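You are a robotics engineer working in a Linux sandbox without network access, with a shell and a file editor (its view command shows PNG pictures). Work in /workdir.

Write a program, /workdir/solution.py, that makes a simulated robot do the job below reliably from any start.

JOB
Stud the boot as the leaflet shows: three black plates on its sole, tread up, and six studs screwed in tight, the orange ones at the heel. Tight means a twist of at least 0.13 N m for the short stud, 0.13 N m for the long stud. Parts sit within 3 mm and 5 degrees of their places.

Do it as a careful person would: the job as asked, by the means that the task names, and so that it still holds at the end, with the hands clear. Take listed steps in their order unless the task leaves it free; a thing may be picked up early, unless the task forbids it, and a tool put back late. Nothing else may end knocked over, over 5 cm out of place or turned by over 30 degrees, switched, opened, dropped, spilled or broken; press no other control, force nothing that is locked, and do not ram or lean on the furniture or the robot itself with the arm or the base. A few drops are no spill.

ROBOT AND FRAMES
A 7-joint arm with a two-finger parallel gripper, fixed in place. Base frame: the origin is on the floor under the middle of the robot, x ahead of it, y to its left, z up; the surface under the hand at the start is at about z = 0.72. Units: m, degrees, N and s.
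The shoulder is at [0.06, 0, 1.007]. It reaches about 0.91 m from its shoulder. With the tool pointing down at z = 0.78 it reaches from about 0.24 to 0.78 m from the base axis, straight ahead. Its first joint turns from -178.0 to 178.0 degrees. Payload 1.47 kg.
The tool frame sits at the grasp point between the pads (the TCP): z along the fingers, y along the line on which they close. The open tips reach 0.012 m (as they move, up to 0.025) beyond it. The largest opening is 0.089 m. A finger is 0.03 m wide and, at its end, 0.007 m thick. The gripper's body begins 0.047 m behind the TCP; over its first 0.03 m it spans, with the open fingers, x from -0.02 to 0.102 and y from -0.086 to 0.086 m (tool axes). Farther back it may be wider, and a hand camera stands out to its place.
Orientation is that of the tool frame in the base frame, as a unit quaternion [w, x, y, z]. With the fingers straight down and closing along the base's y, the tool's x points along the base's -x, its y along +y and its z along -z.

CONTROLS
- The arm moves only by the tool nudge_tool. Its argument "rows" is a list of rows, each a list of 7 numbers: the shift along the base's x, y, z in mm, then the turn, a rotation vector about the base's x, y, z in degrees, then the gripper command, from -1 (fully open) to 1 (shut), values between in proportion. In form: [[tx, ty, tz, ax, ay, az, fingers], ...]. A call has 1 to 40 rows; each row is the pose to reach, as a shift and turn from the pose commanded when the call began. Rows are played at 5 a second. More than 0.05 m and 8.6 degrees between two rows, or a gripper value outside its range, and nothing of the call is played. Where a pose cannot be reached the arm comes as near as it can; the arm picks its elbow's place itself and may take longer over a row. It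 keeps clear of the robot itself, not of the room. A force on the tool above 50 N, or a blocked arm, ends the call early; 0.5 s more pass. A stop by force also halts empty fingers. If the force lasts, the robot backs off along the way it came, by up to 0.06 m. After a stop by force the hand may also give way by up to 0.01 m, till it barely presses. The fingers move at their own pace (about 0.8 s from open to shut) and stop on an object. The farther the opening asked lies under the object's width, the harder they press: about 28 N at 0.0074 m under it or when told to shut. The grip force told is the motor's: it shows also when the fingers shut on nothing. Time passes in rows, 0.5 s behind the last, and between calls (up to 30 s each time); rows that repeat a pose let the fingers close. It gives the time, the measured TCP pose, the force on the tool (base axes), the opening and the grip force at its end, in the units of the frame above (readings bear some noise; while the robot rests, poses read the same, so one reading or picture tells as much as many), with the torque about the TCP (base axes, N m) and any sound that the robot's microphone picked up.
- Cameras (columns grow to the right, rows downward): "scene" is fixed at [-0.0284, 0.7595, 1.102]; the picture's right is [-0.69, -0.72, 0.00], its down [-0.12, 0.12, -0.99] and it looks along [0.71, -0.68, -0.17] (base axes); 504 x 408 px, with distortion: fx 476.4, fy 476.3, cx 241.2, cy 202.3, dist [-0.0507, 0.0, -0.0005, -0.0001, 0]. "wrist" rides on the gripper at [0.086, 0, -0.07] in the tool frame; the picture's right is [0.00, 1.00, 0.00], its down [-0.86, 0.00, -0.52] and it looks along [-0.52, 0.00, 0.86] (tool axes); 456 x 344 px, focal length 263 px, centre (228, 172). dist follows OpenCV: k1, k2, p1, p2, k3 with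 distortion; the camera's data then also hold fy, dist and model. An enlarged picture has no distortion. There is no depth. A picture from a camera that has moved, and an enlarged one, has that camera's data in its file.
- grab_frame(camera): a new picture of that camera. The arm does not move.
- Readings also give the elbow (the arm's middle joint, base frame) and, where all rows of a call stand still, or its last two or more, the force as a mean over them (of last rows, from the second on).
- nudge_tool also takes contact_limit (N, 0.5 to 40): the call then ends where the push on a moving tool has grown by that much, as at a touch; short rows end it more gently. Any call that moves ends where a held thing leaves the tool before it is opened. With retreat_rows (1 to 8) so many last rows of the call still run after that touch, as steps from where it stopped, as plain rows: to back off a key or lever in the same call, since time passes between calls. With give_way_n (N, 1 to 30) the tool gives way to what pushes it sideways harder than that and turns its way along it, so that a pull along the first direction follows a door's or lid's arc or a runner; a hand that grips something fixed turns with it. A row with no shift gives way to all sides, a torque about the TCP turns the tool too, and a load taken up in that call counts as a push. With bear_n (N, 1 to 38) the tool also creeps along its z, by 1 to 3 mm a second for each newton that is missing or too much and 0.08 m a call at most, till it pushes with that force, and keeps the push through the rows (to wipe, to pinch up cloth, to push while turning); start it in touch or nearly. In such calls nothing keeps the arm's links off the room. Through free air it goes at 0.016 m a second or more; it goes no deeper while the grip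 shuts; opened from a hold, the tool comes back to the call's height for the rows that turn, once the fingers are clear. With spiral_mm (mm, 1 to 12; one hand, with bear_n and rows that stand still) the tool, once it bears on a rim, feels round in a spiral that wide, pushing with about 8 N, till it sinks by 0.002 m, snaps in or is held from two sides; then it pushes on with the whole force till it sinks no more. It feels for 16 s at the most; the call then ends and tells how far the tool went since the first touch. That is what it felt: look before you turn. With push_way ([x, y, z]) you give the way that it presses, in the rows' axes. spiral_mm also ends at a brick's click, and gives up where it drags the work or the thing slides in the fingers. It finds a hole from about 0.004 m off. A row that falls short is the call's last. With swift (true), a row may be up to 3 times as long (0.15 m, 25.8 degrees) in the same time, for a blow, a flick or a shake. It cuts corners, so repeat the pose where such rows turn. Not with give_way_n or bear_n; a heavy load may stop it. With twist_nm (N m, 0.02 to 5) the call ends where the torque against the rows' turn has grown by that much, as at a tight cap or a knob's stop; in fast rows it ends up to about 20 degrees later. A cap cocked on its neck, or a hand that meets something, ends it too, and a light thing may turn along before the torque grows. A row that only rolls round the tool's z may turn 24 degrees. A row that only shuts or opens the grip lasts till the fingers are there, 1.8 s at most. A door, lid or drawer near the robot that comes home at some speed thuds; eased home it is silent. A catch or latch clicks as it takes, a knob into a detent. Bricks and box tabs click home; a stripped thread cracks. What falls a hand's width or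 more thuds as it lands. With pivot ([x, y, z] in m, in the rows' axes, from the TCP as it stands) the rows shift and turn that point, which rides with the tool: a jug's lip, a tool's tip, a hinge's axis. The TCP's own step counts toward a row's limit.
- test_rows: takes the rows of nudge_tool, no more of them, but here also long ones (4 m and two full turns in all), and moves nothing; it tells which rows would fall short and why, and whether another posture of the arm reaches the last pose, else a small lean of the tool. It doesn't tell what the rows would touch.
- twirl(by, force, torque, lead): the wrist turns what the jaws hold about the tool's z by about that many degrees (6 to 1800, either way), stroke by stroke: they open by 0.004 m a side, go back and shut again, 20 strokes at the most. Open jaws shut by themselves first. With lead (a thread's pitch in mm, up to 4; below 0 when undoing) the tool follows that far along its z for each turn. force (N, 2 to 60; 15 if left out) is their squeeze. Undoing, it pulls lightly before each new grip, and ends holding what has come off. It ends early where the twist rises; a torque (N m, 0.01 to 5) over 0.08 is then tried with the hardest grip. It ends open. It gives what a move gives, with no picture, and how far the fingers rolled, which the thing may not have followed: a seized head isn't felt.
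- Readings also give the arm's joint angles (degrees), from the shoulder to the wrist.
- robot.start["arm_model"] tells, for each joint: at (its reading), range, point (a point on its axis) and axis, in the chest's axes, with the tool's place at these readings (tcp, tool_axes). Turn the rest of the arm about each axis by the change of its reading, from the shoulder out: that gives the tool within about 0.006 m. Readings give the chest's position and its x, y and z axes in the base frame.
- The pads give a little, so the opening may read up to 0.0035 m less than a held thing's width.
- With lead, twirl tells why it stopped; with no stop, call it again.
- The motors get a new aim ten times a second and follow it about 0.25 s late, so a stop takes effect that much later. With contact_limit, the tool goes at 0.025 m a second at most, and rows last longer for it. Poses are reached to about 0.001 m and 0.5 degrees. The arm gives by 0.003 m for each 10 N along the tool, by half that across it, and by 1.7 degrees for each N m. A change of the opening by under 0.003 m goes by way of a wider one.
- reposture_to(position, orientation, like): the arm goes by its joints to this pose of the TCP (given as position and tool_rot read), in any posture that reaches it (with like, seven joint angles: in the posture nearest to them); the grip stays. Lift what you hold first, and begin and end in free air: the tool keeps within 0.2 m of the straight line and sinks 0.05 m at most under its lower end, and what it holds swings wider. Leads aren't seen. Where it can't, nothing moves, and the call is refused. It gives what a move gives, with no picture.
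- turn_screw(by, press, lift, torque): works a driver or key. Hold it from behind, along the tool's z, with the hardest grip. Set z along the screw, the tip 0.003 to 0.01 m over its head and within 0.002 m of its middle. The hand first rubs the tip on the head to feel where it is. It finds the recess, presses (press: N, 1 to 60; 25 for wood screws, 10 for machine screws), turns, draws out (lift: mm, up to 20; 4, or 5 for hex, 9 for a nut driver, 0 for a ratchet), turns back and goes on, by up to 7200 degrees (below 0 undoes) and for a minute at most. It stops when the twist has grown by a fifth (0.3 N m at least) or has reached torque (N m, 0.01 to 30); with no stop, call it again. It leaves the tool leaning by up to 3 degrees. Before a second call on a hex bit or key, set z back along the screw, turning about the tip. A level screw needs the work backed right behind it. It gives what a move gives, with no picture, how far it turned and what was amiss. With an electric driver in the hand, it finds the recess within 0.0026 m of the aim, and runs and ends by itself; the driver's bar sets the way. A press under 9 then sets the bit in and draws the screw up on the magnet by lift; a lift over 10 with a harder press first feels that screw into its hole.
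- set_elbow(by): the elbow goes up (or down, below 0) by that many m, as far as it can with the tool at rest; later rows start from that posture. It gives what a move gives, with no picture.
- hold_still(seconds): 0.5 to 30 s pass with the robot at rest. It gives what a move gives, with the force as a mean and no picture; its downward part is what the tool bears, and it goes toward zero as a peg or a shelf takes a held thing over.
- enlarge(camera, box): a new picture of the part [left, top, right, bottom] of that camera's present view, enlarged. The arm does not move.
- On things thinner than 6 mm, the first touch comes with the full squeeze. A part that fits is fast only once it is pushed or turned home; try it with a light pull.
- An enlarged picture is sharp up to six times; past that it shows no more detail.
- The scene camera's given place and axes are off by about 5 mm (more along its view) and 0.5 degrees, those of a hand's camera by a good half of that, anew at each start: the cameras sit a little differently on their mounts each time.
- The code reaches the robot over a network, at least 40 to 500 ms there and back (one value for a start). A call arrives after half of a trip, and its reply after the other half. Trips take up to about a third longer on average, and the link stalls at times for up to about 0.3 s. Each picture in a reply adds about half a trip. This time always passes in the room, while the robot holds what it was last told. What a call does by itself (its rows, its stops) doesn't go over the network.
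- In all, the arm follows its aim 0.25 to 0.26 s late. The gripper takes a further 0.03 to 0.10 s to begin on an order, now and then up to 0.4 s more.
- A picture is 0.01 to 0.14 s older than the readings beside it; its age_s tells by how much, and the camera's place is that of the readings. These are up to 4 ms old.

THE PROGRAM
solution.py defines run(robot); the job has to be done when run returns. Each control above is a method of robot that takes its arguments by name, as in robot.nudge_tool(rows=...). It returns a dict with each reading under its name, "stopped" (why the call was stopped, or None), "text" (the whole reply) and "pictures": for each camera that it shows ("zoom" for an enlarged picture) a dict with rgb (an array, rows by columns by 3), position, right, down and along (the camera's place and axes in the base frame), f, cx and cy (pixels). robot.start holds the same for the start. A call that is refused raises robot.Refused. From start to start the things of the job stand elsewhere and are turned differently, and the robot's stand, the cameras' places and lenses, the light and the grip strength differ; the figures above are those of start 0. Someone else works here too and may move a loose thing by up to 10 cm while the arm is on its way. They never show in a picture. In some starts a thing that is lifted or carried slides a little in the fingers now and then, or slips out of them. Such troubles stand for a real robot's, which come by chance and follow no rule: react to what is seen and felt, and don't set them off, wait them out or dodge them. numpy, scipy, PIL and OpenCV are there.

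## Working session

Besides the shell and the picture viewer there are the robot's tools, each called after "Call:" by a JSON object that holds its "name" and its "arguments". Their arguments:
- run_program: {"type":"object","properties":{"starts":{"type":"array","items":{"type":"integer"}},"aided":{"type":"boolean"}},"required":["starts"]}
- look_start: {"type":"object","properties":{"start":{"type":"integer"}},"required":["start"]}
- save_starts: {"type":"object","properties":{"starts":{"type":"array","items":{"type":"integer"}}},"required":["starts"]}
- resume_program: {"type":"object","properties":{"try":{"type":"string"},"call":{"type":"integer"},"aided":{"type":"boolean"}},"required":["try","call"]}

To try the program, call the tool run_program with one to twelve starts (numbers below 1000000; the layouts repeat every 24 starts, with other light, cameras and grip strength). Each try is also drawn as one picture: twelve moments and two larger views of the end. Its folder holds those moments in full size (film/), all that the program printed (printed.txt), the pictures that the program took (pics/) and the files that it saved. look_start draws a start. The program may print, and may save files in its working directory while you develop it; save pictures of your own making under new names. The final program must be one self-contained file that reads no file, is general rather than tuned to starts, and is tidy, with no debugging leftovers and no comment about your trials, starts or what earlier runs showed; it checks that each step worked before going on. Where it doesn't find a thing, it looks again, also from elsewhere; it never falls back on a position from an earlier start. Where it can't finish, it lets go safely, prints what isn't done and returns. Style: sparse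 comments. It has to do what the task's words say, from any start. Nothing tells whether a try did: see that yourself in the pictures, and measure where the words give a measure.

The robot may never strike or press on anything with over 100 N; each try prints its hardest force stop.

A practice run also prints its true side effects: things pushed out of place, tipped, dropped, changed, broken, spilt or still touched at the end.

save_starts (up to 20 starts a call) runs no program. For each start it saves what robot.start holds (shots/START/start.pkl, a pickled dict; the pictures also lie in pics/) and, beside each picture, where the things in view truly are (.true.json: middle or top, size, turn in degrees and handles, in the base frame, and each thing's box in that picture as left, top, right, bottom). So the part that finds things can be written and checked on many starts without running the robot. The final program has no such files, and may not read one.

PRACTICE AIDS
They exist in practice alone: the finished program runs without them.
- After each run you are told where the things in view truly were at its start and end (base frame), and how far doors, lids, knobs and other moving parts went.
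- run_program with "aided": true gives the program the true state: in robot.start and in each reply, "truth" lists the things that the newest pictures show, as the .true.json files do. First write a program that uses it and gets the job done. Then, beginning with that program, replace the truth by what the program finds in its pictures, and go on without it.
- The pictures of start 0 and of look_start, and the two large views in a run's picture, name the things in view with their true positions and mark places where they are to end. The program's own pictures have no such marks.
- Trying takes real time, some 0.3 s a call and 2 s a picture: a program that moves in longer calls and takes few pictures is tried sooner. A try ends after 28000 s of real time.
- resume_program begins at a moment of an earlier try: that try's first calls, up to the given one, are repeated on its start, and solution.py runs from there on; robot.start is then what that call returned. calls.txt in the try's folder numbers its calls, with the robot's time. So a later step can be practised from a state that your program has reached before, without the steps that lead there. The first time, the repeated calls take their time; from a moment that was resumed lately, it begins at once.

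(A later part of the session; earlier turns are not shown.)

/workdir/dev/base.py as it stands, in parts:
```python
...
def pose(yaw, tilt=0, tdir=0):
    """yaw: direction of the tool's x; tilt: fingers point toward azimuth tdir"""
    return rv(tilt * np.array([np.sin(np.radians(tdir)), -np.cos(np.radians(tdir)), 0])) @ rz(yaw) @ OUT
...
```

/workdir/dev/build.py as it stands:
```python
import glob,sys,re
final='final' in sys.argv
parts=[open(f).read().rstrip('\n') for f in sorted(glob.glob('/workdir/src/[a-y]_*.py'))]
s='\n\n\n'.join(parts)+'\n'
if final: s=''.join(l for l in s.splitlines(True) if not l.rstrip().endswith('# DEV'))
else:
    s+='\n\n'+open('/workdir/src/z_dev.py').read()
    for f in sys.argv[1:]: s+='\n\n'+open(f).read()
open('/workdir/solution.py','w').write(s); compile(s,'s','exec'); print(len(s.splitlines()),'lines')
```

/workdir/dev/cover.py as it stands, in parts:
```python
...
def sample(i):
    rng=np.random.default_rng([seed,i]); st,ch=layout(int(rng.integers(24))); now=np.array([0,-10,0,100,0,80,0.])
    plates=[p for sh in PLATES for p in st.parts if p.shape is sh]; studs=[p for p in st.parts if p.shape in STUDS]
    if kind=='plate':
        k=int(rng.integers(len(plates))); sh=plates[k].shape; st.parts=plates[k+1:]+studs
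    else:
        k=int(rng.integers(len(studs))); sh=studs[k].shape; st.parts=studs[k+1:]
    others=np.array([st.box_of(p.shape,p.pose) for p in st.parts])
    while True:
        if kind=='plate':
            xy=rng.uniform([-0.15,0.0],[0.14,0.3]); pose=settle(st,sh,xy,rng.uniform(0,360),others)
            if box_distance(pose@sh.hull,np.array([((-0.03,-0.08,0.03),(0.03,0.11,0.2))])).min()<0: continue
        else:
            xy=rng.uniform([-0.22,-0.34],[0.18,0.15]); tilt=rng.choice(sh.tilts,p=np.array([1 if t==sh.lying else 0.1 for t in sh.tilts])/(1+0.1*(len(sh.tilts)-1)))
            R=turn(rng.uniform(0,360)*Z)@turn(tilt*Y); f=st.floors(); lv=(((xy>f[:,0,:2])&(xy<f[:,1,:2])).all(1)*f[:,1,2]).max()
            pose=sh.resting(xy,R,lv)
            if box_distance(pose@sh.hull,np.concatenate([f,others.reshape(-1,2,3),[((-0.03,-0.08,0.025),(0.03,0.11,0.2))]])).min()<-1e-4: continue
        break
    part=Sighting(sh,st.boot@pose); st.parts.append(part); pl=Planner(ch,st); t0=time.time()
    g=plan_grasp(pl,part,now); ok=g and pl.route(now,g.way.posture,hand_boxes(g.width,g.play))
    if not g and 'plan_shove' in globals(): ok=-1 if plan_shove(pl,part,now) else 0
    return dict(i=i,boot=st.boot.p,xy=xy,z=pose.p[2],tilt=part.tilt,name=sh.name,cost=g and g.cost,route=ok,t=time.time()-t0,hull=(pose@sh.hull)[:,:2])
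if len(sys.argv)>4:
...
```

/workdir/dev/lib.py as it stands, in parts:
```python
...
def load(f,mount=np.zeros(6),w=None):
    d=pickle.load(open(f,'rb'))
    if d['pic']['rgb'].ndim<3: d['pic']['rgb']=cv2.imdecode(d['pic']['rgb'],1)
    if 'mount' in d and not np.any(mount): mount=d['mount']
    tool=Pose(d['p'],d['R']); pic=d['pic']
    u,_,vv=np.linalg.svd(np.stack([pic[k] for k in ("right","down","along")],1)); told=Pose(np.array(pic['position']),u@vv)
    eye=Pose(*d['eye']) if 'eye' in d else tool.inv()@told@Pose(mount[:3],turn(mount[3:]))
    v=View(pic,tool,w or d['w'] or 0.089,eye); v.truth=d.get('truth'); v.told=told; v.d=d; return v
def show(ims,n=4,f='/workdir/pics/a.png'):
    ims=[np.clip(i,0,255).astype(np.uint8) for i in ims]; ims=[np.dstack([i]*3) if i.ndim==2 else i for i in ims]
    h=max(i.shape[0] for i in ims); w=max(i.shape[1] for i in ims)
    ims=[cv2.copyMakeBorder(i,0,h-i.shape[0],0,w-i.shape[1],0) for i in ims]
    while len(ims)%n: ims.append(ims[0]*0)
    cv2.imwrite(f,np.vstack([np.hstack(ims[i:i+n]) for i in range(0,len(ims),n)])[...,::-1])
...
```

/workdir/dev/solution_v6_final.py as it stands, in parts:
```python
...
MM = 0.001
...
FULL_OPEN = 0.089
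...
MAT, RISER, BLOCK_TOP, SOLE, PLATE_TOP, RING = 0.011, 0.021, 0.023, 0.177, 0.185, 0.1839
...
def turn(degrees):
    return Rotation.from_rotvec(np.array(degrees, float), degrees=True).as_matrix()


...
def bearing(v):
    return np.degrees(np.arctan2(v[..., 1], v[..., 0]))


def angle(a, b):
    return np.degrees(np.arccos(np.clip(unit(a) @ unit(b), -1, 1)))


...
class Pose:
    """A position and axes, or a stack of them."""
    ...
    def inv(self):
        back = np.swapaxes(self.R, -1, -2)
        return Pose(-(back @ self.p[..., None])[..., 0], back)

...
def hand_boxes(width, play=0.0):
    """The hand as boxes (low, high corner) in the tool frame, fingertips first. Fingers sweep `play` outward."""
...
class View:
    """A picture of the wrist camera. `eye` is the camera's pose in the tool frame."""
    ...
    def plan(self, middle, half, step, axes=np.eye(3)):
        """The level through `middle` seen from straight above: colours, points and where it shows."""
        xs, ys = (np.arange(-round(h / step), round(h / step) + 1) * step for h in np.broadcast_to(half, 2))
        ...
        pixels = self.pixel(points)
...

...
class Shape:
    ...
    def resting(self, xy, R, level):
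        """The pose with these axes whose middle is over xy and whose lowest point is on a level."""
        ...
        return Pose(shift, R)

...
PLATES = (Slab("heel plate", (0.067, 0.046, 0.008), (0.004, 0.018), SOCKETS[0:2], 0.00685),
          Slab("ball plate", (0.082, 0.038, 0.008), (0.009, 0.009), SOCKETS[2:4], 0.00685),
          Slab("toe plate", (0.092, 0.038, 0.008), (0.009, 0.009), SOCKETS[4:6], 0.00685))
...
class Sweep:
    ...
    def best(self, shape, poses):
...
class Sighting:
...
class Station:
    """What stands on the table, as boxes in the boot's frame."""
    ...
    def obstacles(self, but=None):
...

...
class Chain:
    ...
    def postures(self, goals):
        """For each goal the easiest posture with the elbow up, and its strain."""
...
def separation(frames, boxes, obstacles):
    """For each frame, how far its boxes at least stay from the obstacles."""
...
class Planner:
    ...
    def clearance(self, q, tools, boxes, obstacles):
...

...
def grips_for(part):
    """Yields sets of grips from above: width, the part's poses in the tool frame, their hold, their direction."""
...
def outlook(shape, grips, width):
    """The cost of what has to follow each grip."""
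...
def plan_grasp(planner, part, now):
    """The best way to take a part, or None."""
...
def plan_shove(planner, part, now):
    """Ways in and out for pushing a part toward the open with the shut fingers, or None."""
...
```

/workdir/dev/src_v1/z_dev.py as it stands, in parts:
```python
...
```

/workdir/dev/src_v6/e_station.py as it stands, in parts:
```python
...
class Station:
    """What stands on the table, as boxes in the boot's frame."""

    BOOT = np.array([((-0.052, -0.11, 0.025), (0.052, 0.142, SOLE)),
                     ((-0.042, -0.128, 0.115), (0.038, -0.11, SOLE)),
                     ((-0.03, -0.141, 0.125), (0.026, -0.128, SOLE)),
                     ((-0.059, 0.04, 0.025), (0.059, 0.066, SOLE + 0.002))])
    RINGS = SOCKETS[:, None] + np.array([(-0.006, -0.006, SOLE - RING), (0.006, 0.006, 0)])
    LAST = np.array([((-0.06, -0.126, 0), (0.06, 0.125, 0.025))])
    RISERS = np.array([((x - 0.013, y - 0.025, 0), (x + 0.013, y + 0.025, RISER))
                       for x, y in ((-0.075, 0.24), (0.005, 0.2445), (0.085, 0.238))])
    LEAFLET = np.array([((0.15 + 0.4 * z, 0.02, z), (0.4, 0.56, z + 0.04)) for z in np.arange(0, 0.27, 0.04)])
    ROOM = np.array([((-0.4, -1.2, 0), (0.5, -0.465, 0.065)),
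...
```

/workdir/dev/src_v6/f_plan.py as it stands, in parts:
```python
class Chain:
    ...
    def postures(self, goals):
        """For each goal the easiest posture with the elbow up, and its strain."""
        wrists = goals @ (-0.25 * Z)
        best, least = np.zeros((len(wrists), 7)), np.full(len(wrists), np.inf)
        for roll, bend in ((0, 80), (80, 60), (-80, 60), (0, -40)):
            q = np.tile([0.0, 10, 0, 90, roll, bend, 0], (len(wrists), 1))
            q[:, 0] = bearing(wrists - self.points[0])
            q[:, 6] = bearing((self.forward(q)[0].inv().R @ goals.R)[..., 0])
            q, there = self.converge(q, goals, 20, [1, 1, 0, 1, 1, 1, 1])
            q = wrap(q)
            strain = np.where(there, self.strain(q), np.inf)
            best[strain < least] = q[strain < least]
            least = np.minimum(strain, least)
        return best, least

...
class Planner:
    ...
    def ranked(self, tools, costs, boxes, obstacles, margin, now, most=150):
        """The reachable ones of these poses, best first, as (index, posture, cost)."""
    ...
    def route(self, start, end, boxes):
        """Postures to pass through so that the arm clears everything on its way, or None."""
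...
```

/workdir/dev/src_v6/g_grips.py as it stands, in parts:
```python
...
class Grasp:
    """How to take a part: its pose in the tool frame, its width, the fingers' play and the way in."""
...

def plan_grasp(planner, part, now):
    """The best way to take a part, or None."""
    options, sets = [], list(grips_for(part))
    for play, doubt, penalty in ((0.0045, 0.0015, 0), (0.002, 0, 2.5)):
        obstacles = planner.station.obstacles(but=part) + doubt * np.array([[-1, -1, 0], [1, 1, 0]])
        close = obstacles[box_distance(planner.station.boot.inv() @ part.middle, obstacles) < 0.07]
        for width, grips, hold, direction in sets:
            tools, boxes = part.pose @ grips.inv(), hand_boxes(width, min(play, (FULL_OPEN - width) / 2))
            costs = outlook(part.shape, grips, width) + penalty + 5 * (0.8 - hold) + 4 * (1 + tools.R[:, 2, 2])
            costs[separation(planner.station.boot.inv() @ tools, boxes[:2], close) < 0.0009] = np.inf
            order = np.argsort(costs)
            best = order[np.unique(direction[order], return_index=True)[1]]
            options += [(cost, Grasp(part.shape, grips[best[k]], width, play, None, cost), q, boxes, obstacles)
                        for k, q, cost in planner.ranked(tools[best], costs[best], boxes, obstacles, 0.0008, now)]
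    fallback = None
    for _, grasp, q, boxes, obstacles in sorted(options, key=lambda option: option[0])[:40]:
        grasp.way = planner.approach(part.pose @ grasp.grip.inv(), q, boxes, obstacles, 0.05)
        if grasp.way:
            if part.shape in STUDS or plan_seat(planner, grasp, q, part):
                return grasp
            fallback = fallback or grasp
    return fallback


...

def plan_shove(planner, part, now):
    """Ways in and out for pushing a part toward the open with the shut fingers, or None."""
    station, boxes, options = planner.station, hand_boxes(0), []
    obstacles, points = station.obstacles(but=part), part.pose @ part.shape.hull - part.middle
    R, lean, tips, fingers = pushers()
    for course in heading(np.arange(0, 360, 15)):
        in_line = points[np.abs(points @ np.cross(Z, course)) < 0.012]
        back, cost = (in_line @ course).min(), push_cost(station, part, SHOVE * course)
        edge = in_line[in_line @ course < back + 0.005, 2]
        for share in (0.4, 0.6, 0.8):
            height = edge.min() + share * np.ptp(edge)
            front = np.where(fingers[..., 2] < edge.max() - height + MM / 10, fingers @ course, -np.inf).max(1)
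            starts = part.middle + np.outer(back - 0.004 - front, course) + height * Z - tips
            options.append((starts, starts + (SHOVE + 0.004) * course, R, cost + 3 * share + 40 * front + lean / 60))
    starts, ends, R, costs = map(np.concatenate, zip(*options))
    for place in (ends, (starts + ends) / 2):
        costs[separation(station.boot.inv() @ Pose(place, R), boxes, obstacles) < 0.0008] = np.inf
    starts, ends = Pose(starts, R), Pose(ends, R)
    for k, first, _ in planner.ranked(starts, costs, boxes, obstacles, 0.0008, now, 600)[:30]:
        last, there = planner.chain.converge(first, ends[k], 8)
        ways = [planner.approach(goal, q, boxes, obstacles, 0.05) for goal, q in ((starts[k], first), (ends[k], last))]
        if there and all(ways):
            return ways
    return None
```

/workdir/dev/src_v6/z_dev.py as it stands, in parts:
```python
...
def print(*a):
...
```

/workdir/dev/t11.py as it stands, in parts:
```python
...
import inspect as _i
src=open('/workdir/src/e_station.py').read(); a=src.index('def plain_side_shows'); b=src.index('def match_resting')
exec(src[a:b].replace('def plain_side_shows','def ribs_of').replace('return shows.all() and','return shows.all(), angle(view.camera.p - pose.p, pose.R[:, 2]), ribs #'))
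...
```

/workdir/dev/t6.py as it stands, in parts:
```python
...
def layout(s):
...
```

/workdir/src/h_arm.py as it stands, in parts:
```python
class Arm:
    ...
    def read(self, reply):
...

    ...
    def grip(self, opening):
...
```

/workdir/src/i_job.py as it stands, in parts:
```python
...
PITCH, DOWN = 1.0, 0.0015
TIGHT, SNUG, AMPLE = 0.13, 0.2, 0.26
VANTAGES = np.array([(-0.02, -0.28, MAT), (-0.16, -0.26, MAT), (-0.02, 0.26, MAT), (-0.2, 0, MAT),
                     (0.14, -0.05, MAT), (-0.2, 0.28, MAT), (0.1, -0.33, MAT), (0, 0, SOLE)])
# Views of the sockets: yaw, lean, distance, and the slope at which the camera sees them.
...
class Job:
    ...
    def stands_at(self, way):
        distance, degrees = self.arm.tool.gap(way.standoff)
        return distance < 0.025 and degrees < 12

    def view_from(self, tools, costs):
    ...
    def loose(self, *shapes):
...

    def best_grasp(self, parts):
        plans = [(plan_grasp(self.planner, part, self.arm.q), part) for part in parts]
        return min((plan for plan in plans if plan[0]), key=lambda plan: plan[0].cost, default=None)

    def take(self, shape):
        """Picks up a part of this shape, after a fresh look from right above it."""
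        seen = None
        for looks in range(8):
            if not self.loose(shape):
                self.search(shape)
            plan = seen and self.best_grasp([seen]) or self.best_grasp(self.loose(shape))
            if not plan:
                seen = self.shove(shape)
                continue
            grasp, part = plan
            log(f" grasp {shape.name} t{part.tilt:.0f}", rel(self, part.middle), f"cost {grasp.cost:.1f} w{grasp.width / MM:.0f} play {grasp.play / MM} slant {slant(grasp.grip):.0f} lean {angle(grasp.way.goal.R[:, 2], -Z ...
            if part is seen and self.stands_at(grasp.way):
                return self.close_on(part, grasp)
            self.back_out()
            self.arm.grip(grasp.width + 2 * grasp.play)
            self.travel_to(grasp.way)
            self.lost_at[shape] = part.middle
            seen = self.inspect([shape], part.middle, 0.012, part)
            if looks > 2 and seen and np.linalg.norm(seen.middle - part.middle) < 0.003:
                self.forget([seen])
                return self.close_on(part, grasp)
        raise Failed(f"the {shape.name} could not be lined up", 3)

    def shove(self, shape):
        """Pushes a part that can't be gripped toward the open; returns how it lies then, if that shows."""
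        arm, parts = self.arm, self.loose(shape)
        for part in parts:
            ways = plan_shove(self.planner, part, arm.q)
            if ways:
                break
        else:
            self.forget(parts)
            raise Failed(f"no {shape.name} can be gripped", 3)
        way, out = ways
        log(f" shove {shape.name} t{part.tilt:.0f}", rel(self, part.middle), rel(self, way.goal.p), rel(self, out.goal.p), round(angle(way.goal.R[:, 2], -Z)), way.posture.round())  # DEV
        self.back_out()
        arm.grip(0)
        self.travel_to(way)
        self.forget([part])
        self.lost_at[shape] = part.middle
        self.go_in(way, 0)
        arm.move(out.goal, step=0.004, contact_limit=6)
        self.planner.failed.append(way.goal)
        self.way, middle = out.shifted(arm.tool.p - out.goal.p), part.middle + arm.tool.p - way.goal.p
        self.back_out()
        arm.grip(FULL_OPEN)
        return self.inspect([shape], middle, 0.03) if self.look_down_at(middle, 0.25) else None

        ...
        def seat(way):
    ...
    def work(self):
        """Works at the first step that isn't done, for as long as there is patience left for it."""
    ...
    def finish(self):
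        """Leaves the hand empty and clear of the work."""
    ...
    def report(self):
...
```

```bash
cd /workdir; cat > dev/t14.py <<'E'
__name__='x'; exec(open('/workdir/dev/t6.py').read())
st,ch=layout(9); print(st.boot.p)
H,B,T=PLATES
st.parts=[p for p in st.parts if p.shape not in (H,B)]+[Sighting(H,st.seat(H))]
R=turn(99*Z)@turn(180*X)
part=Sighting(B,B.resting([0.733,0.487],R,0.733)); st.parts.append(part)
pl=Planner(ch,st); now=np.array([0,-10,0,100,0,80,0.])
print(plan_grasp(pl,part,now),plan_shove(pl,part,now))
obs=st.obstacles(but=part)
names=['table','board','block','last','r0','r1','r2']+['boot']*4+['ring']*6+[f'leaf{k}' for k in range(len(st.LEAFLET))]+['room']*3+['part']*20
for width,grips,hold,direction in grips_for(part):
    tools=part.pose@grips.inv(); boxes=hand_boxes(width,0.002)
    sep=separation(st.boot.inv()@tools,boxes,obs)
    ok=sep>0.0008
    print('width',width,'n',len(hold),'free',ok.sum(),'finite',np.isfinite(outlook(B,grips,width)[ok]).sum())
    for d in np.unique(direction):
        k=np.nonzero(direction==d)[0]; k=k[sep[k].argmax()]
        q,strain=ch.postures(tools[[k]])
        per=[separation(st.boot.inv()@tools[[k]],boxes,obs[[j]])[0] for j in range(len(obs))]
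        z=tools.R[k][:,2]
        print('  lean',round(angle(z,-Z)),'dir',round(bearing(z)),'cam',round(bearing(tools.R[k][:,0])),'sep',round(sep[k]/MM,1),names[int(np.argmin(per))],'strain',strain[0].round(2),q[0].round(), (pl.clearance(q,tools[[k]],boxes,obs)/MM).round(1) if np.isfinite(strain[0]) else '')
E
python3 dev/t14.py; grep -rn "leaflet" runs/*/printed.txt runs/*/log.txt 2>/dev/null | head -5
```

```text
[0.605 0.22  0.72 ]
None None
width 0.038 n 7174 free 0 finite 0
  lean 55 dir -81 cam 99 sep -23.5 leaf1 strain inf [0. 0. 0. 0. 0. 0. 0.] 
  lean 55 dir -81 cam -81 sep -23.2 leaf1 strain inf [0. 0. 0. 0. 0. 0. 0.] 
  lean 50 dir -81 cam 99 sep -19.9 leaf1 strain inf [0. 0. 0. 0. 0. 0. 0.] 
  lean 50 dir -81 cam -81 sep -19.9 leaf1 strain inf [0. 0. 0. 0. 0. 0. 0.] 
  lean 45 dir -81 cam 99 sep -16.7 leaf1 strain inf [0. 0. 0. 0. 0. 0. 0.] 
  lean 45 dir -81 cam -81 sep -16.7 leaf1 strain inf [0. 0. 0. 0. 0. 0. 0.] 
  lean 40 dir -81 cam 99 sep -13.3 leaf1 strain inf [0. 0. 0. 0. 0. 0. 0.] 
  lean 40 dir -81 cam -81 sep -13.3 leaf1 strain inf [0. 0. 0. 0. 0. 0. 0.] 
  lean 35 dir -81 cam 99 sep -12.7 leaf1 strain inf [0. 0. 0. 0. 0. 0. 0.] 
  lean 35 dir -81 cam -81 sep -12.7 leaf1 strain inf [0. 0. 0. 0. 0. 0. 0.] 
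  lean 30 dir -81 cam 99 sep -12.5 leaf1 strain inf [0. 0. 0. 0. 0. 0. 0.] 
  lean 30 dir -81 cam -81 sep -12.5 leaf1 strain inf [0. 0. 0. 0. 0. 0. 0.] 
  lean 25 dir -81 cam 99 sep -12.1 leaf1 strain inf [0. 0. 0. 0. 0. 0. 0.] 
  lean 25 dir -81 cam -81 sep -12.1 leaf1 strain inf [0. 0. 0. 0. 0. 0. 0.] 
  lean 20 dir -81 cam 99 sep -12.5 leaf1 strain inf [0. 0. 0. 0. 0. 0. 0.] 
  lean 20 dir -81 cam -81 sep -12.5 leaf1 strain inf [0. 0. 0. 0. 0. 0. 0.] 
  lean 15 dir -81 cam 99 sep -13.2 leaf1 strain inf [0. 0. 0. 0. 0. 0. 0.] 
  lean 15 dir -81 cam -81 sep -13.2 leaf1 strain inf [0. 0. 0. 0. 0. 0. 0.] 
  lean 10 dir -81 cam 99 sep -13.8 leaf1 strain inf [0. 0. 0. 0. 0. 0. 0.] 
  lean 10 dir -81 cam -81 sep -13.8 leaf1 strain inf [0. 0. 0. 0. 0. 0. 0.] 
  lean 5 dir -81 cam 99 sep -14.5 leaf1 strain inf [0. 0. 0. 0. 0. 0. 0.] 
  lean 5 dir -81 cam -81 sep -14.5 leaf1 strain inf [0. 0. 0. 0. 0. 0. 0.] 
  lean 0 dir -36 cam 99 sep -0.0 leaf1 strain inf [0. 0. 0. 0. 0. 0. 0.] 
  lean 0 dir -36 cam -81 sep -0.0 leaf1 strain inf [0. 0. 0. 0. 0. 0. 0.] 
  lean 5 dir 99 cam 99 sep -16.5 leaf2 strain inf [0. 0. 0. 0. 0. 0. 0.] 
  lean 5 dir 99 cam -81 sep -16.5 leaf2 strain inf [0. 0. 0. 0. 0. 0. 0.] 
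  lean 10 dir 99 cam 99 sep -17.9 leaf2 strain inf [0. 0. 0. 0. 0. 0. 0.] 
  lean 10 dir 99 cam -81 sep -17.9 leaf2 strain inf [0. 0. 0. 0. 0. 0. 0.] 
  lean 15 dir 99 cam 99 sep -19.2 leaf2 strain inf [0. 0. 0. 0. 0. 0. 0.] 
  lean 15 dir 99 cam -81 sep -19.2 leaf2 strain inf [0. 0. 0. 0. 0. 0. 0.] 
  lean 20 dir 99 cam 99 sep -20.6 leaf2 strain inf [0. 0. 0. 0. 0. 0. 0.] 
  lean 20 dir 99 cam -81 sep -20.6 leaf2 strain inf [0. 0. 0. 0. 0. 0. 0.] 
  lean 25 dir 99 cam 99 sep -21.9 leaf2 strain inf [0. 0. 0. 0. 0. 0. 0.] 
  lean 25 dir 99 cam -81 sep -21.9 leaf2 strain inf [0. 0. 0. 0. 0. 0. 0.] 
  lean 30 dir 99 cam 99 sep -23.2 leaf2 strain inf [0. 0. 0. 0. 0. 0. 0.] 
  lean 30 dir 99 cam -81 sep -23.2 leaf2 strain inf [0. 0. 0. 0. 0. 0. 0.] 
  lean 35 dir 99 cam 99 sep -24.2 leaf2 strain inf [0. 0. 0. 0. 0. 0. 0.] 
  lean 35 dir 99 cam -81 sep -24.2 leaf2 strain inf [0. 0. 0. 0. 0. 0. 0.] 
  lean 40 dir 99 cam 99 sep -24.4 leaf2 strain inf [0. 0. 0. 0. 0. 0. 0.] 
  lean 40 dir 99 cam -81 sep -24.4 leaf2 strain inf [0. 0. 0. 0. 0. 0. 0.] 
  lean 45 dir 99 cam 99 sep -24.4 leaf1 strain inf [0. 0. 0. 0. 0. 0. 0.] 
  lean 45 dir 99 cam -81 sep -24.4 leaf1 strain inf [0. 0. 0. 0. 0. 0. 0.] 
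  lean 50 dir 99 cam 99 sep -25.1 leaf1 strain inf [0. 0. 0. 0. 0. 0. 0.] 
  lean 50 dir 99 cam -81 sep -25.1 leaf1 strain inf [0. 0. 0. 0. 0. 0. 0.] 
  lean 55 dir 99 cam 99 sep -25.9 leaf1 strain inf [0. 0. 0. 0. 0. 0. 0.] 
  lean 55 dir 99 cam -81 sep -25.9 leaf1 strain inf [0. 0. 0. 0. 0. 0. 0.] 
width 0.082 n 7174 free 102 finite 102
  lean 55 dir 9 cam -171 sep -26.5 board strain 0.49 [ 39.  72.   0.  56. -87.  24. -75.] [-35.3]
  lean 55 dir 9 cam 9 sep 1.5 leaf0 strain 0.49 [ 38.  72.   0.  54. -84.  24. 101.] [-35.8]
  lean 50 dir 9 cam -171 sep -25.7 r1 strain 0.49 [ 38.  72.   0.  55. -73.  23. -89.] [-37.4]
  lean 50 dir 9 cam 9 sep 1.6 leaf0 strain 0.47 [ 38.  72.   0.  53. -70.  23.  88.] [-35.7]
  lean 45 dir 9 cam -171 sep -17.3 r1 strain 0.35 [  38.   73.    0.   50.  -55.   25. -106.] [-31.8]
  lean 45 dir 9 cam 9 sep 1.3 leaf0 strain 0.35 [ 38.  73.   0.  51. -56.  25.  74.] [-32.]
  lean 40 dir 9 cam -171 sep -6.1 r1 strain 0.36 [  38.   76.    0.   44.  -40.   30. -121.] [-22.1]
  lean 40 dir 9 cam 9 sep 1.0 board strain 0.24 [ 38.  74.   0.  48. -42.  28.  62.] [-23.7]
  lean 35 dir 9 cam -171 sep 0.8 board strain 0.48 [  39.   77.    0.   41.  -30.   34. -129.] [-11.8]
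  lean 35 dir 9 cam 9 sep 0.8 board strain 0.48 [ 39.  77.   0.  41. -30.  34.  51.] [-11.8]
  lean 30 dir 9 cam -171 sep 1.0 board strain inf [0. 0. 0. 0. 0. 0. 0.] 
  lean 30 dir 9 cam 9 sep 1.0 board strain inf [0. 0. 0. 0. 0. 0. 0.] 
  lean 25 dir 9 cam -171 sep 1.6 board strain inf [0. 0. 0. 0. 0. 0. 0.] 
  lean 25 dir 9 cam 9 sep 1.6 board strain inf [0. 0. 0. 0. 0. 0. 0.] 
  lean 20 dir 9 cam -171 sep 2.0 leaf0 strain inf [0. 0. 0. 0. 0. 0. 0.] 
  lean 20 dir 9 cam 9 sep 0.1 board strain inf [0. 0. 0. 0. 0. 0. 0.] 
  lean 15 dir 9 cam -171 sep 3.2 board strain inf [0. 0. 0. 0. 0. 0. 0.] 
  lean 15 dir 9 cam 9 sep -3.8 leaf2 strain inf [0. 0. 0. 0. 0. 0. 0.] 
  lean 10 dir 9 cam -171 sep 3.7 board strain inf [0. 0. 0. 0. 0. 0. 0.] 
  lean 10 dir 9 cam 9 sep -10.8 leaf3 strain inf [0. 0. 0. 0. 0. 0. 0.] 
  lean 5 dir 9 cam -171 sep 5.4 board strain inf [0. 0. 0. 0. 0. 0. 0.] 
  lean 5 dir 9 cam 9 sep -18.9 leaf3 strain inf [0. 0. 0. 0. 0. 0. 0.] 
  lean 0 dir 9 cam -171 sep 6.5 board strain inf [0. 0. 0. 0. 0. 0. 0.] 
  lean 0 dir 9 cam 9 sep -0.1 leaf2 strain inf [0. 0. 0. 0. 0. 0. 0.] 
  lean 5 dir -171 cam -171 sep -2.3 leaf2 strain inf [0. 0. 0. 0. 0. 0. 0.] 
  lean 5 dir -171 cam 9 sep -30.5 leaf2 strain inf [0. 0. 0. 0. 0. 0. 0.] 
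  lean 10 dir -171 cam -171 sep -11.7 leaf2 strain inf [0. 0. 0. 0. 0. 0. 0.] 
  lean 10 dir -171 cam 9 sep -31.6 leaf2 strain inf [0. 0. 0. 0. 0. 0. 0.] 
  lean 15 dir -171 cam -171 sep -20.7 leaf2 strain inf [0. 0. 0. 0. 0. 0. 0.] 
  lean 15 dir -171 cam 9 sep -26.2 leaf2 strain inf [0. 0. 0. 0. 0. 0. 0.] 
  lean 20 dir -171 cam -171 sep -28.0 leaf2 strain inf [0. 0. 0. 0. 0. 0. 0.] 
  lean 20 dir -171 cam 9 sep -26.2 leaf2 strain inf [0. 0. 0. 0. 0. 0. 0.] 
  lean 25 dir -171 cam -171 sep -40.3 leaf6 strain inf [0. 0. 0. 0. 0. 0. 0.] 
  lean 25 dir -171 cam 9 sep -40.3 leaf6 strain inf [0. 0. 0. 0. 0. 0. 0.] 
  lean 30 dir -171 cam -171 sep -59.1 leaf5 strain inf [0. 0. 0. 0. 0. 0. 0.] 
  lean 30 dir -171 cam 9 sep -59.1 leaf5 strain inf [0. 0. 0. 0. 0. 0. 0.] 
  lean 35 dir -171 cam -171 sep -79.1 leaf5 strain inf [0. 0. 0. 0. 0. 0. 0.] 
  lean 35 dir -171 cam 9 sep -79.1 leaf5 strain inf [0. 0. 0. 0. 0. 0. 0.] 
  lean 40 dir -171 cam -171 sep -78.7 leaf5 strain inf [0. 0. 0. 0. 0. 0. 0.] 
  lean 40 dir -171 cam 9 sep -78.7 leaf5 strain inf [0. 0. 0. 0. 0. 0. 0.] 
  lean 45 dir -171 cam -171 sep -83.9 leaf4 strain inf [0. 0. 0. 0. 0. 0. 0.] 
  lean 45 dir -171 cam 9 sep -83.9 leaf4 strain inf [0. 0. 0. 0. 0. 0. 0.] 
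  lean 50 dir -171 cam -171 sep -76.3 leaf4 strain inf [0. 0. 0. 0. 0. 0. 0.] 
  lean 50 dir -171 cam 9 sep -76.3 leaf4 strain inf [0. 0. 0. 0. 0. 0. 0.] 
  lean 55 dir -171 cam -171 sep -74.2 leaf4 strain inf [0. 0. 0. 0. 0. 0. 0.] 
  lean 55 dir -171 cam 9 sep -74.2 leaf4 strain inf [0. 0. 0. 0. 0. 0. 0.] 
```

```bash
cd /workdir; cat > dev/t15.py <<'E'
exec(open('/workdir/dev/lib.py').read())
import json
def pview(f):
    d=json.load(open(f+'.json')); d['rgb']=cv2.imread(f+'.png')[...,::-1]
    u,_,vv=np.linalg.svd(np.stack([d[k] for k in ("right","down","along")],1)); cam=Pose(np.array(d['position']),u@vv)
    return View(d,cam,0.089,Pose(np.zeros(3),np.eye(3)))
boot=Pose(np.array([0.605,0.22,0.72]),np.eye(3)); ims=[]
for f in ('007_zoom','014_zoom','017_zoom','047_wrist'):
    v=pview('/workdir/runs/029_start105/pics/'+f); print(f,v.camera.p-boot.p)
    rgb,pts,_=v.plan(boot@(0.17*Z),(0.09,0.18),0.0005); im=rgb.astype(np.uint8).copy()
    for b in Station.BOOT:
        a,c=[(int(p[1]/0.0005+360),int(p[0]/0.0005+180)) for p in b]; cv2.rectangle(im,a,c,(0,255,0),1)
    ims.append(im)
show(ims,2)
E
cat runs/029_start105/pics/007_zoom.json; python3 dev/t15.py
```

```text
{"position": [0.5643, 0.2176, 1.1804], "right": [0.1709, -0.9853, 0.0029], "down": [-0.9853, -0.1709, 0.0047], "along": [-0.0042, -0.0038, -1.0], "f": 433.6, "cx": 228.8, "cy": 242.0, "age_s": 0.048}007_zoom [-0.0407 -0.0024  0.4604]
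014_zoom [-0.0721  0.081   0.423 ]
017_zoom [-0.0725 -0.0627  0.4227]
047_wrist [-0.0767  0.2429  0.3918]
```

View /workdir/pics/a.png

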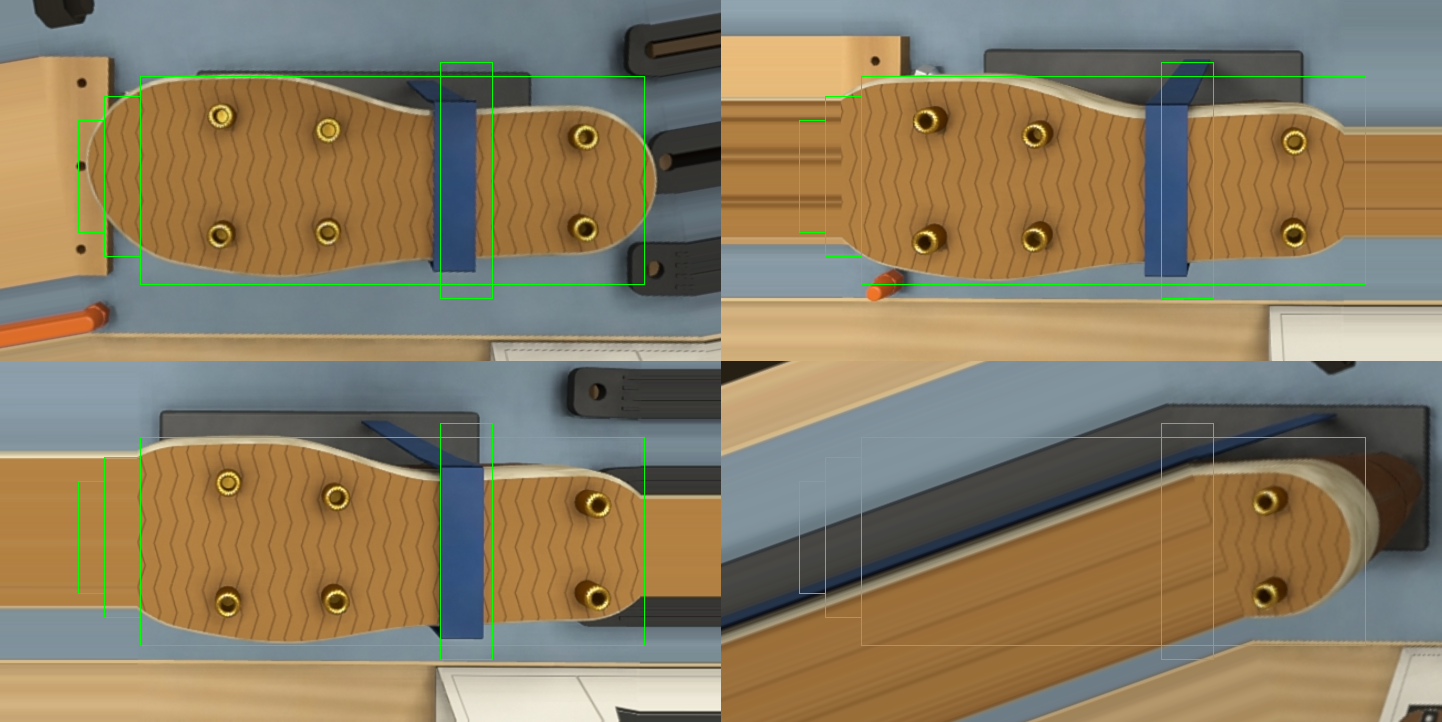

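```bash
cd /workdir; export OMP_NUM_THREADS=1 OPENBLAS_NUM_THREADS=1; time python3 dev/cover.py plate 240 1
```

```text
plate no plan 93 shove 33 no route 1 of 240 max t 1.0936601161956787
real	1m4.951s
user	2m5.774s
sys	0m2.552s
```

View /workdir/pics/cover_plate.png

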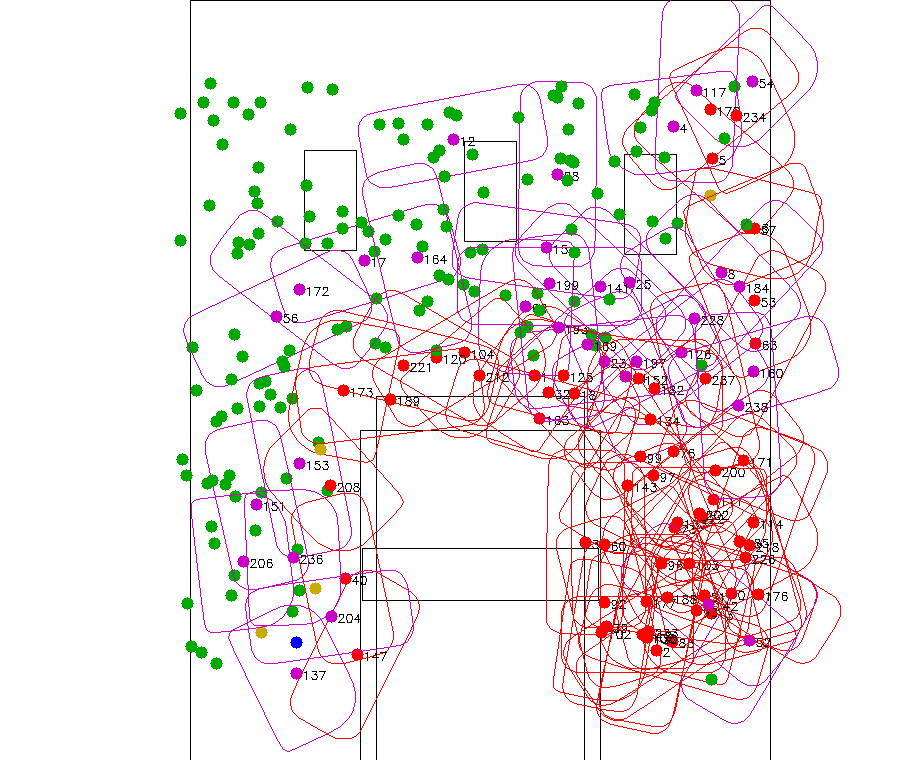

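```bash
cd /workdir; python3 - <<'E'
def sub(p,old,new):
    s=open(p).read(); assert s.count(old)==1,(p,old); open(p,'w').write(s.replace(old,new))
sub('src/e_station.py',"""    BOOT = np.array([((-0.052, -0.11, 0.025), (0.052, 0.142, SOLE)),
""","""    BOOT = np.array([((-0.052, -0.11, 0.025), (0.052, 0.066, SOLE)),
                     ((-0.042, 0, 0.025), (0.042, 0.127, SOLE)),
                     ((-0.034, 0, 0.025), (0.034, 0.139, SOLE)),
                     ((-0.022, 0, 0.025), (0.022, 0.146, SOLE)),
""")
E
export OMP_NUM_THREADS=1 OPENBLAS_NUM_THREADS=1; python3 dev/t14.py | grep -v "strain inf"; python3 dev/cover.py plate 240 1; grep -n "ranked(\|postures(" src/*.py
```

```text
[0.605 0.22  0.72 ]
None None
width 0.038 n 7174 free 0 finite 0
width 0.082 n 7174 free 102 finite 102
  lean 55 dir 9 cam -171 sep -26.5 board strain 0.49 [ 39.  72.   0.  56. -87.  24. -75.] [-26.5]
  lean 55 dir 9 cam 9 sep 1.5 leaf3 strain 0.49 [ 38.  72.   0.  54. -84.  24. 101.] [-23.6]
  lean 50 dir 9 cam -171 sep -25.7 r1 strain 0.49 [ 38.  72.   0.  55. -73.  23. -89.] [-25.7]
  lean 50 dir 9 cam 9 sep 1.6 leaf3 strain 0.47 [ 38.  72.   0.  53. -70.  23.  88.] [-25.]
  lean 45 dir 9 cam -171 sep -17.3 r1 strain 0.35 [  38.   73.    0.   50.  -55.   25. -106.] [-23.2]
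  lean 45 dir 9 cam 9 sep 1.3 leaf3 strain 0.35 [ 38.  73.   0.  51. -56.  25.  74.] [-22.8]
  lean 40 dir 9 cam -171 sep -6.1 r1 strain 0.36 [  38.   76.    0.   44.  -40.   30. -121.] [-16.6]
  lean 40 dir 9 cam 9 sep 1.0 board strain 0.24 [ 38.  74.   0.  48. -42.  28.  62.] [-16.6]
  lean 35 dir 9 cam -171 sep 0.8 board strain 0.48 [  39.   77.    0.   41.  -30.   34. -129.] [-7.]
  lean 35 dir 9 cam 9 sep 0.8 board strain 0.48 [ 39.  77.   0.  41. -30.  34.  51.] [-7.]
plate no plan 88 shove 38 no route 1 of 240 max t 1.0484097003936768
src/f_plan.py:33:    def postures(self, goals):
src/f_plan.py:96:    def ranked(self, tools, costs, boxes, obstacles, margin, now, most=150):
src/f_plan.py:106:        q, strain = self.chain.postures(tools[order])
src/g_grips.py:135:                        for k, q, cost in planner.ranked(tools[best], costs[best], boxes, obstacles, 0.0008, now)]
src/g_grips.py:150:    for k, q, _ in planner.ranked(tools, costs, boxes, obstacles, 0.0002, now)[:12]:
src/g_grips.py:258:    for k, first, _ in planner.ranked(starts, costs, boxes, obstacles, 0.0008, now, 600)[:30]:
src/i_job.py:81:        options = self.planner.ranked(tools, costs, self.boxes(), self.station.obstacles(), 0.015, self.arm.q)
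src/i_job.py:102:            self.arm.reposture(pose[0], self.chain.postures(pose)[0][0])
```

```bash
cd /workdir; python3 - <<'E'
def sub(p,old,new):
    s=open(p).read(); assert s.count(old)==1,(p,old); open(p,'w').write(s.replace(old,new))
p='src/f_plan.py'
sub(p,'''    def postures(self, goals):
        """For each goal the easiest posture with the elbow up, and its strain."""''','''    def postures(self, goals, swing=0):
        """For each goal the easiest posture with the elbow up and swung aside so far, and its strain."""''')
sub(p,"q = np.tile([0.0, 10, 0, 90, roll, bend, 0]","q = np.tile([0.0, 10, swing, 90, roll, bend, 0]")
sub(p,"margin, now, most=150):","margin, now, swing=0, most=150):")
sub(p,"self.chain.postures(tools[order])","self.chain.postures(tools[order], swing)")
p='src/g_grips.py'
sub(p,"def plan_grasp(planner, part, now):","def plan_grasp(planner, part, now, swing=0):")
sub(p,"""            options += [(cost, Grasp(part.shape, grips[best[k]], width, play, None, cost), q, boxes, obstacles)
                        for k, q, cost in planner.ranked(tools[best], costs[best], boxes, obstacles, 0.0008, now)]""",
"""            reachable = planner.ranked(tools[best], costs[best], boxes, obstacles, 0.0008, now, swing)
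            options += [(cost, Grasp(part.shape, grips[best[k]], width, play, None, cost), q, boxes, obstacles)
                        for k, q, cost in reachable]""")
sub(p,"def plan_shove(planner, part, now):","def plan_shove(planner, part, now, swing=0):")
sub(p,"0.0008, now, 600)[:30]","0.0008, now, swing, 600)[:30]")
E
cat > dev/t16.py <<'E'
__name__='x'; exec(open('/workdir/dev/t6.py').read())
st,ch=layout(9); print(st.boot.p)
H,B,T=PLATES
st.parts=[p for p in st.parts if p.shape not in (H,B)]+[Sighting(H,st.seat(H))]
R=turn(99*Z)@turn(180*X)
part=Sighting(B,B.resting([0.733,0.487],R,0.732)); st.parts.append(part)
pl=Planner(ch,st); now=np.array([20,-10,0,100,0,80,0.])
for sw in (0,-15,15,-30,30,-45,45,-60,60):
    g=plan_grasp(pl,part,now,sw); s=plan_shove(pl,part,now,sw)
    print(sw,g and (round(g.cost,1),g.way.posture.round(),round(angle(g.way.goal.R[:,2],-Z)),pl.route(now,g.way.posture,hand_boxes(0.089)) is not None),s and s[0].posture.round())
E
python3 dev/t16.py
```

```text
[0.605 0.22  0.72 ]
0 None None
-15 None None
15 None None
-30 None None
30 None None
-45 None None
45 None None
-60 (30.1, array([ 70.,  84., -60.,  60.,  51.,  19.,  21.]), 50, True) None
60 None None
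```

```bash
cd /workdir; python3 - <<'E'
s=open('dev/cover.py').read()
old=s[s.index("    g=plan_grasp(pl,part,now);"):s.index("    return dict(i=i")]
new="""    SW=eval(os.environ.get('SW','(0,)')); used=None
    for sw in SW:
        g=plan_grasp(pl,part,now,sw)
        if g: used=('g',sw); break
    ok=g and pl.route(now,g.way.posture,hand_boxes(g.width,g.play))
    if not g:
        ok=0
        for sw in SW:
            if plan_shove(pl,part,now,sw): ok=-1; used=('s',sw); break
"""
s=s.replace(old,new).replace("return dict(i=i,","return dict(used=used,i=i,")
s+="\nimport collections; print(collections.Counter(o['used'] for o in out))\n"
open('dev/cover.py','w').write(s)
E
export OMP_NUM_THREADS=1 OPENBLAS_NUM_THREADS=1; time SW="(0,-30,30,-60,60,-85,85)" python3 dev/cover.py plate 240 1;  time SW="(0,-30,30,-60,60,-85,85)" python3 dev/cover.py stud 200 1
```

```text
plate no plan 83 shove 35 no route 1 of 240 max t 6.522230863571167
Counter({('g', 0): 152, None: 48, ('s', 0): 34, ('g', -30): 5, ('s', -60): 1})
stud no plan 43 shove 4 no route 1 of 200 max t 7.415602207183838
Counter({('g', 0): 156, None: 39, ('s', 0): 4, ('g', -30): 1})
real	3m1.050s
user	5m46.045s
sys	0m10.498s

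real	1m59.358s
user	3m45.655s
sys	0m7.234s
```

```bash
cd /workdir; python3 - <<'E'
def sub(p,old,new):
    s=open(p).read(); assert s.count(old)==1,(p,old); open(p,'w').write(s.replace(old,new))
p='src/i_job.py'
sub(p,'''    def best_grasp(self, parts):
        plans = [(plan_grasp(self.planner, part, self.arm.q), part) for part in parts]
        return min((plan for plan in plans if plan[0]), key=lambda plan: plan[0].cost, default=None)
''','''    def best_grasp(self, shape, seen):
        """A grasp and its part, or None. The part just seen comes first, and a swung elbow last."""
        for swing, parts in itertools.product(SWINGS, ([seen] if seen else [], self.loose(shape))):
            plans = [(plan_grasp(self.planner, part, self.arm.q, swing), part) for part in parts]
            plans = [plan for plan in plans if plan[0]]
            if plans:
                return min(plans, key=lambda plan: plan[0].cost)
        return None
''')
sub(p,"plan = seen and self.best_grasp([seen]) or self.best_grasp(self.loose(shape))","plan = self.best_grasp(shape, seen)")
sub(p,'''        for part in parts:
            ways = plan_shove(self.planner, part, arm.q)
''','''        for swing, part in itertools.product(SWINGS, parts):
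            ways = plan_shove(self.planner, part, arm.q, swing)
''')
sub(p,"        return distance < 0.025 and degrees < 12\n","        return distance < 0.025 and degrees < 12 and abs(self.arm.q[2] - way.posture[2]) < 20\n")
sub(p,"TIGHT, SNUG, AMPLE = 0.13, 0.2, 0.26\n","TIGHT, SNUG, AMPLE = 0.13, 0.2, 0.26\nSWINGS = (0, -30, 30, -60, 60)\n")
p='src/g_grips.py'
sub(p,"def plan_grasp(planner, part, now, swing=0):","def plan_grasp(planner, part, now, swing):")
sub(p,"def plan_shove(planner, part, now, swing=0):","def plan_shove(planner, part, now, swing):")
E
cat > dev/x9.py <<'E'
def run(robot):
    job = Job(robot); job.doubted.add(PLATES[0]); job.arm.grip(FULL_OPEN)
    global STEPS
    STEPS = PLATES
    job.work(); job.finish(); job.report()
E
python3 dev/build.py dev/x9.py
```

```text
1833 lines
```

Call:
{"name": "resume_program", "arguments": {"try": "029_start105", "call": 83, "aided": true}}

```text
start 105: the program crashed; ended at 111 s after 0 calls; force stops 0; side effects: none; picture: runs/030_start105/film.png
truly, at the start (base frame, m): toe plate middle [0.53, 0.46, 0.746], turned -2.0 degrees; heel plate middle [0.61, 0.465, 0.746], turned 3.0 degrees; ball plate middle [0.69, 0.458, 0.746], turned 0.0 degrees; short stud middle [0.568, 0.048, 0.739], turned -20.0 degrees; short stud middle [0.611, 0.058, 0.742], turned -86.0 degrees; short stud middle [0.617, -0.052, 0.748], turned -56.0 degrees; short stud middle [0.68, -0.085, 0.742], turned 28.0 degrees; long stud middle [0.483, -0.045, 0.745], turned 96.0 degrees; long stud middle [0.729, 0.021, 0.745], turned 24.0 degrees
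truly, at the end (base frame, m): toe plate middle [0.53, 0.46, 0.746], turned -2.0 degrees; heel plate middle [0.605, 0.322, 0.902], turned -90.0 degrees; ball plate middle [0.733, 0.487, 0.736], turned -171.0 degrees; short stud middle [0.568, 0.048, 0.739], turned -20.0 degrees; short stud middle [0.611, 0.058, 0.742], turned -86.0 degrees; short stud middle [0.617, -0.052, 0.748], turned -56.0 degrees; short stud middle [0.68, -0.085, 0.742], turned 28.0 degrees; long stud middle [0.483, -0.045, 0.745], turned 96.0 degrees; long stud middle [0.729, 0.021, 0.745], turned 24.0 degrees; boot on its last middle [0.605, 0.22, 0.818], turned -90.0 degrees; boot stud work board middle [0.605, 0.22, 0.731], turned -90.0 degrees; leaflet middle [0.85, 0.53, 0.853], turned -90.0 degrees
Traceback (most recent call last):
  File "solution.py", line 1830, in run
    job = Job(robot); job.doubted.add(PLATES[0]); job.arm.grip(FULL_OPEN)
  File "solution.py", line 1270, in __init__
    self.arm, self.chain, self.refused = Arm(robot), Chain(robot.start), robot.Refused
                                         ~~~^^^^^^^
  File "solution.py", line 1166, in __init__
    self.aim, picture = self.tool, robot.start["pictures"]["wrist"]
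                                   ~~~~~~~~~~~~~~~~~~~~~~~^^^^^^^^^
KeyError: 'wrist'
```

```bash
cd /workdir; cat > dev/x9.py <<'E'
def run(robot):
    robot.start["pictures"] = robot.grab_frame(camera="wrist")["pictures"]
    print(list(robot.start))
    job = Job(robot); job.doubted.add(PLATES[0]); job.arm.grip(FULL_OPEN)
    global STEPS
    STEPS = PLATES
    job.work(); job.finish(); job.report()
E
python3 dev/build.py dev/x9.py
```

```text
1835 lines
```

Call:
{"name": "resume_program", "arguments": {"try": "029_start105", "call": 83, "aided": true}}

```text
start 105: the program ran to its end; ended at 213 s after 78 calls; force stops 0; side effects: none; picture: runs/031_start105/film.png
truly, at the start (base frame, m): toe plate middle [0.53, 0.46, 0.746], turned -2.0 degrees; heel plate middle [0.61, 0.465, 0.746], turned 3.0 degrees; ball plate middle [0.69, 0.458, 0.746], turned 0.0 degrees; short stud middle [0.568, 0.048, 0.739], turned -20.0 degrees; short stud middle [0.611, 0.058, 0.742], turned -86.0 degrees; short stud middle [0.617, -0.052, 0.748], turned -56.0 degrees; short stud middle [0.68, -0.085, 0.742], turned 28.0 degrees; long stud middle [0.483, -0.045, 0.745], turned 96.0 degrees; long stud middle [0.729, 0.021, 0.745], turned 24.0 degrees
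truly, at the end (base frame, m): toe plate middle [0.53, 0.46, 0.746], turned -2.0 degrees; heel plate middle [0.605, 0.322, 0.902], turned -90.0 degrees; ball plate middle [0.733, 0.487, 0.736], turned -171.0 degrees; short stud middle [0.568, 0.048, 0.739], turned -20.0 degrees; short stud middle [0.611, 0.058, 0.742], turned -86.0 degrees; short stud middle [0.617, -0.052, 0.748], turned -56.0 degrees; short stud middle [0.68, -0.085, 0.742], turned 28.0 degrees; long stud middle [0.483, -0.045, 0.745], turned 96.0 degrees; long stud middle [0.729, 0.021, 0.745], turned 24.0 degrees; boot on its last middle [0.605, 0.22, 0.818], turned -90.0 degrees; boot stud work board middle [0.605, 0.22, 0.731], turned -90.0 degrees
['stopped', 'text', 'time_s', 'position', 'tool_rot', 'ft_force', 'mean force', 'moment', 'gripper_width', 'grip_force', 'joint angles', 'elbow', "joints allow a turn about the tool's z of", 'chest position', 'chest axes', 'truth', 'pictures', 'arm_model']
Trouble: no ball plate can be gripped
Trouble: no ball plate can be gripped
Trouble: no ball plate can be gripped
Trouble: no ball plate can be gripped
Trouble: no ball plate can be gripped
Trouble: no ball plate can be gripped
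Done: heel plate.
Not done: ball plate.
Not done: toe plate.
```

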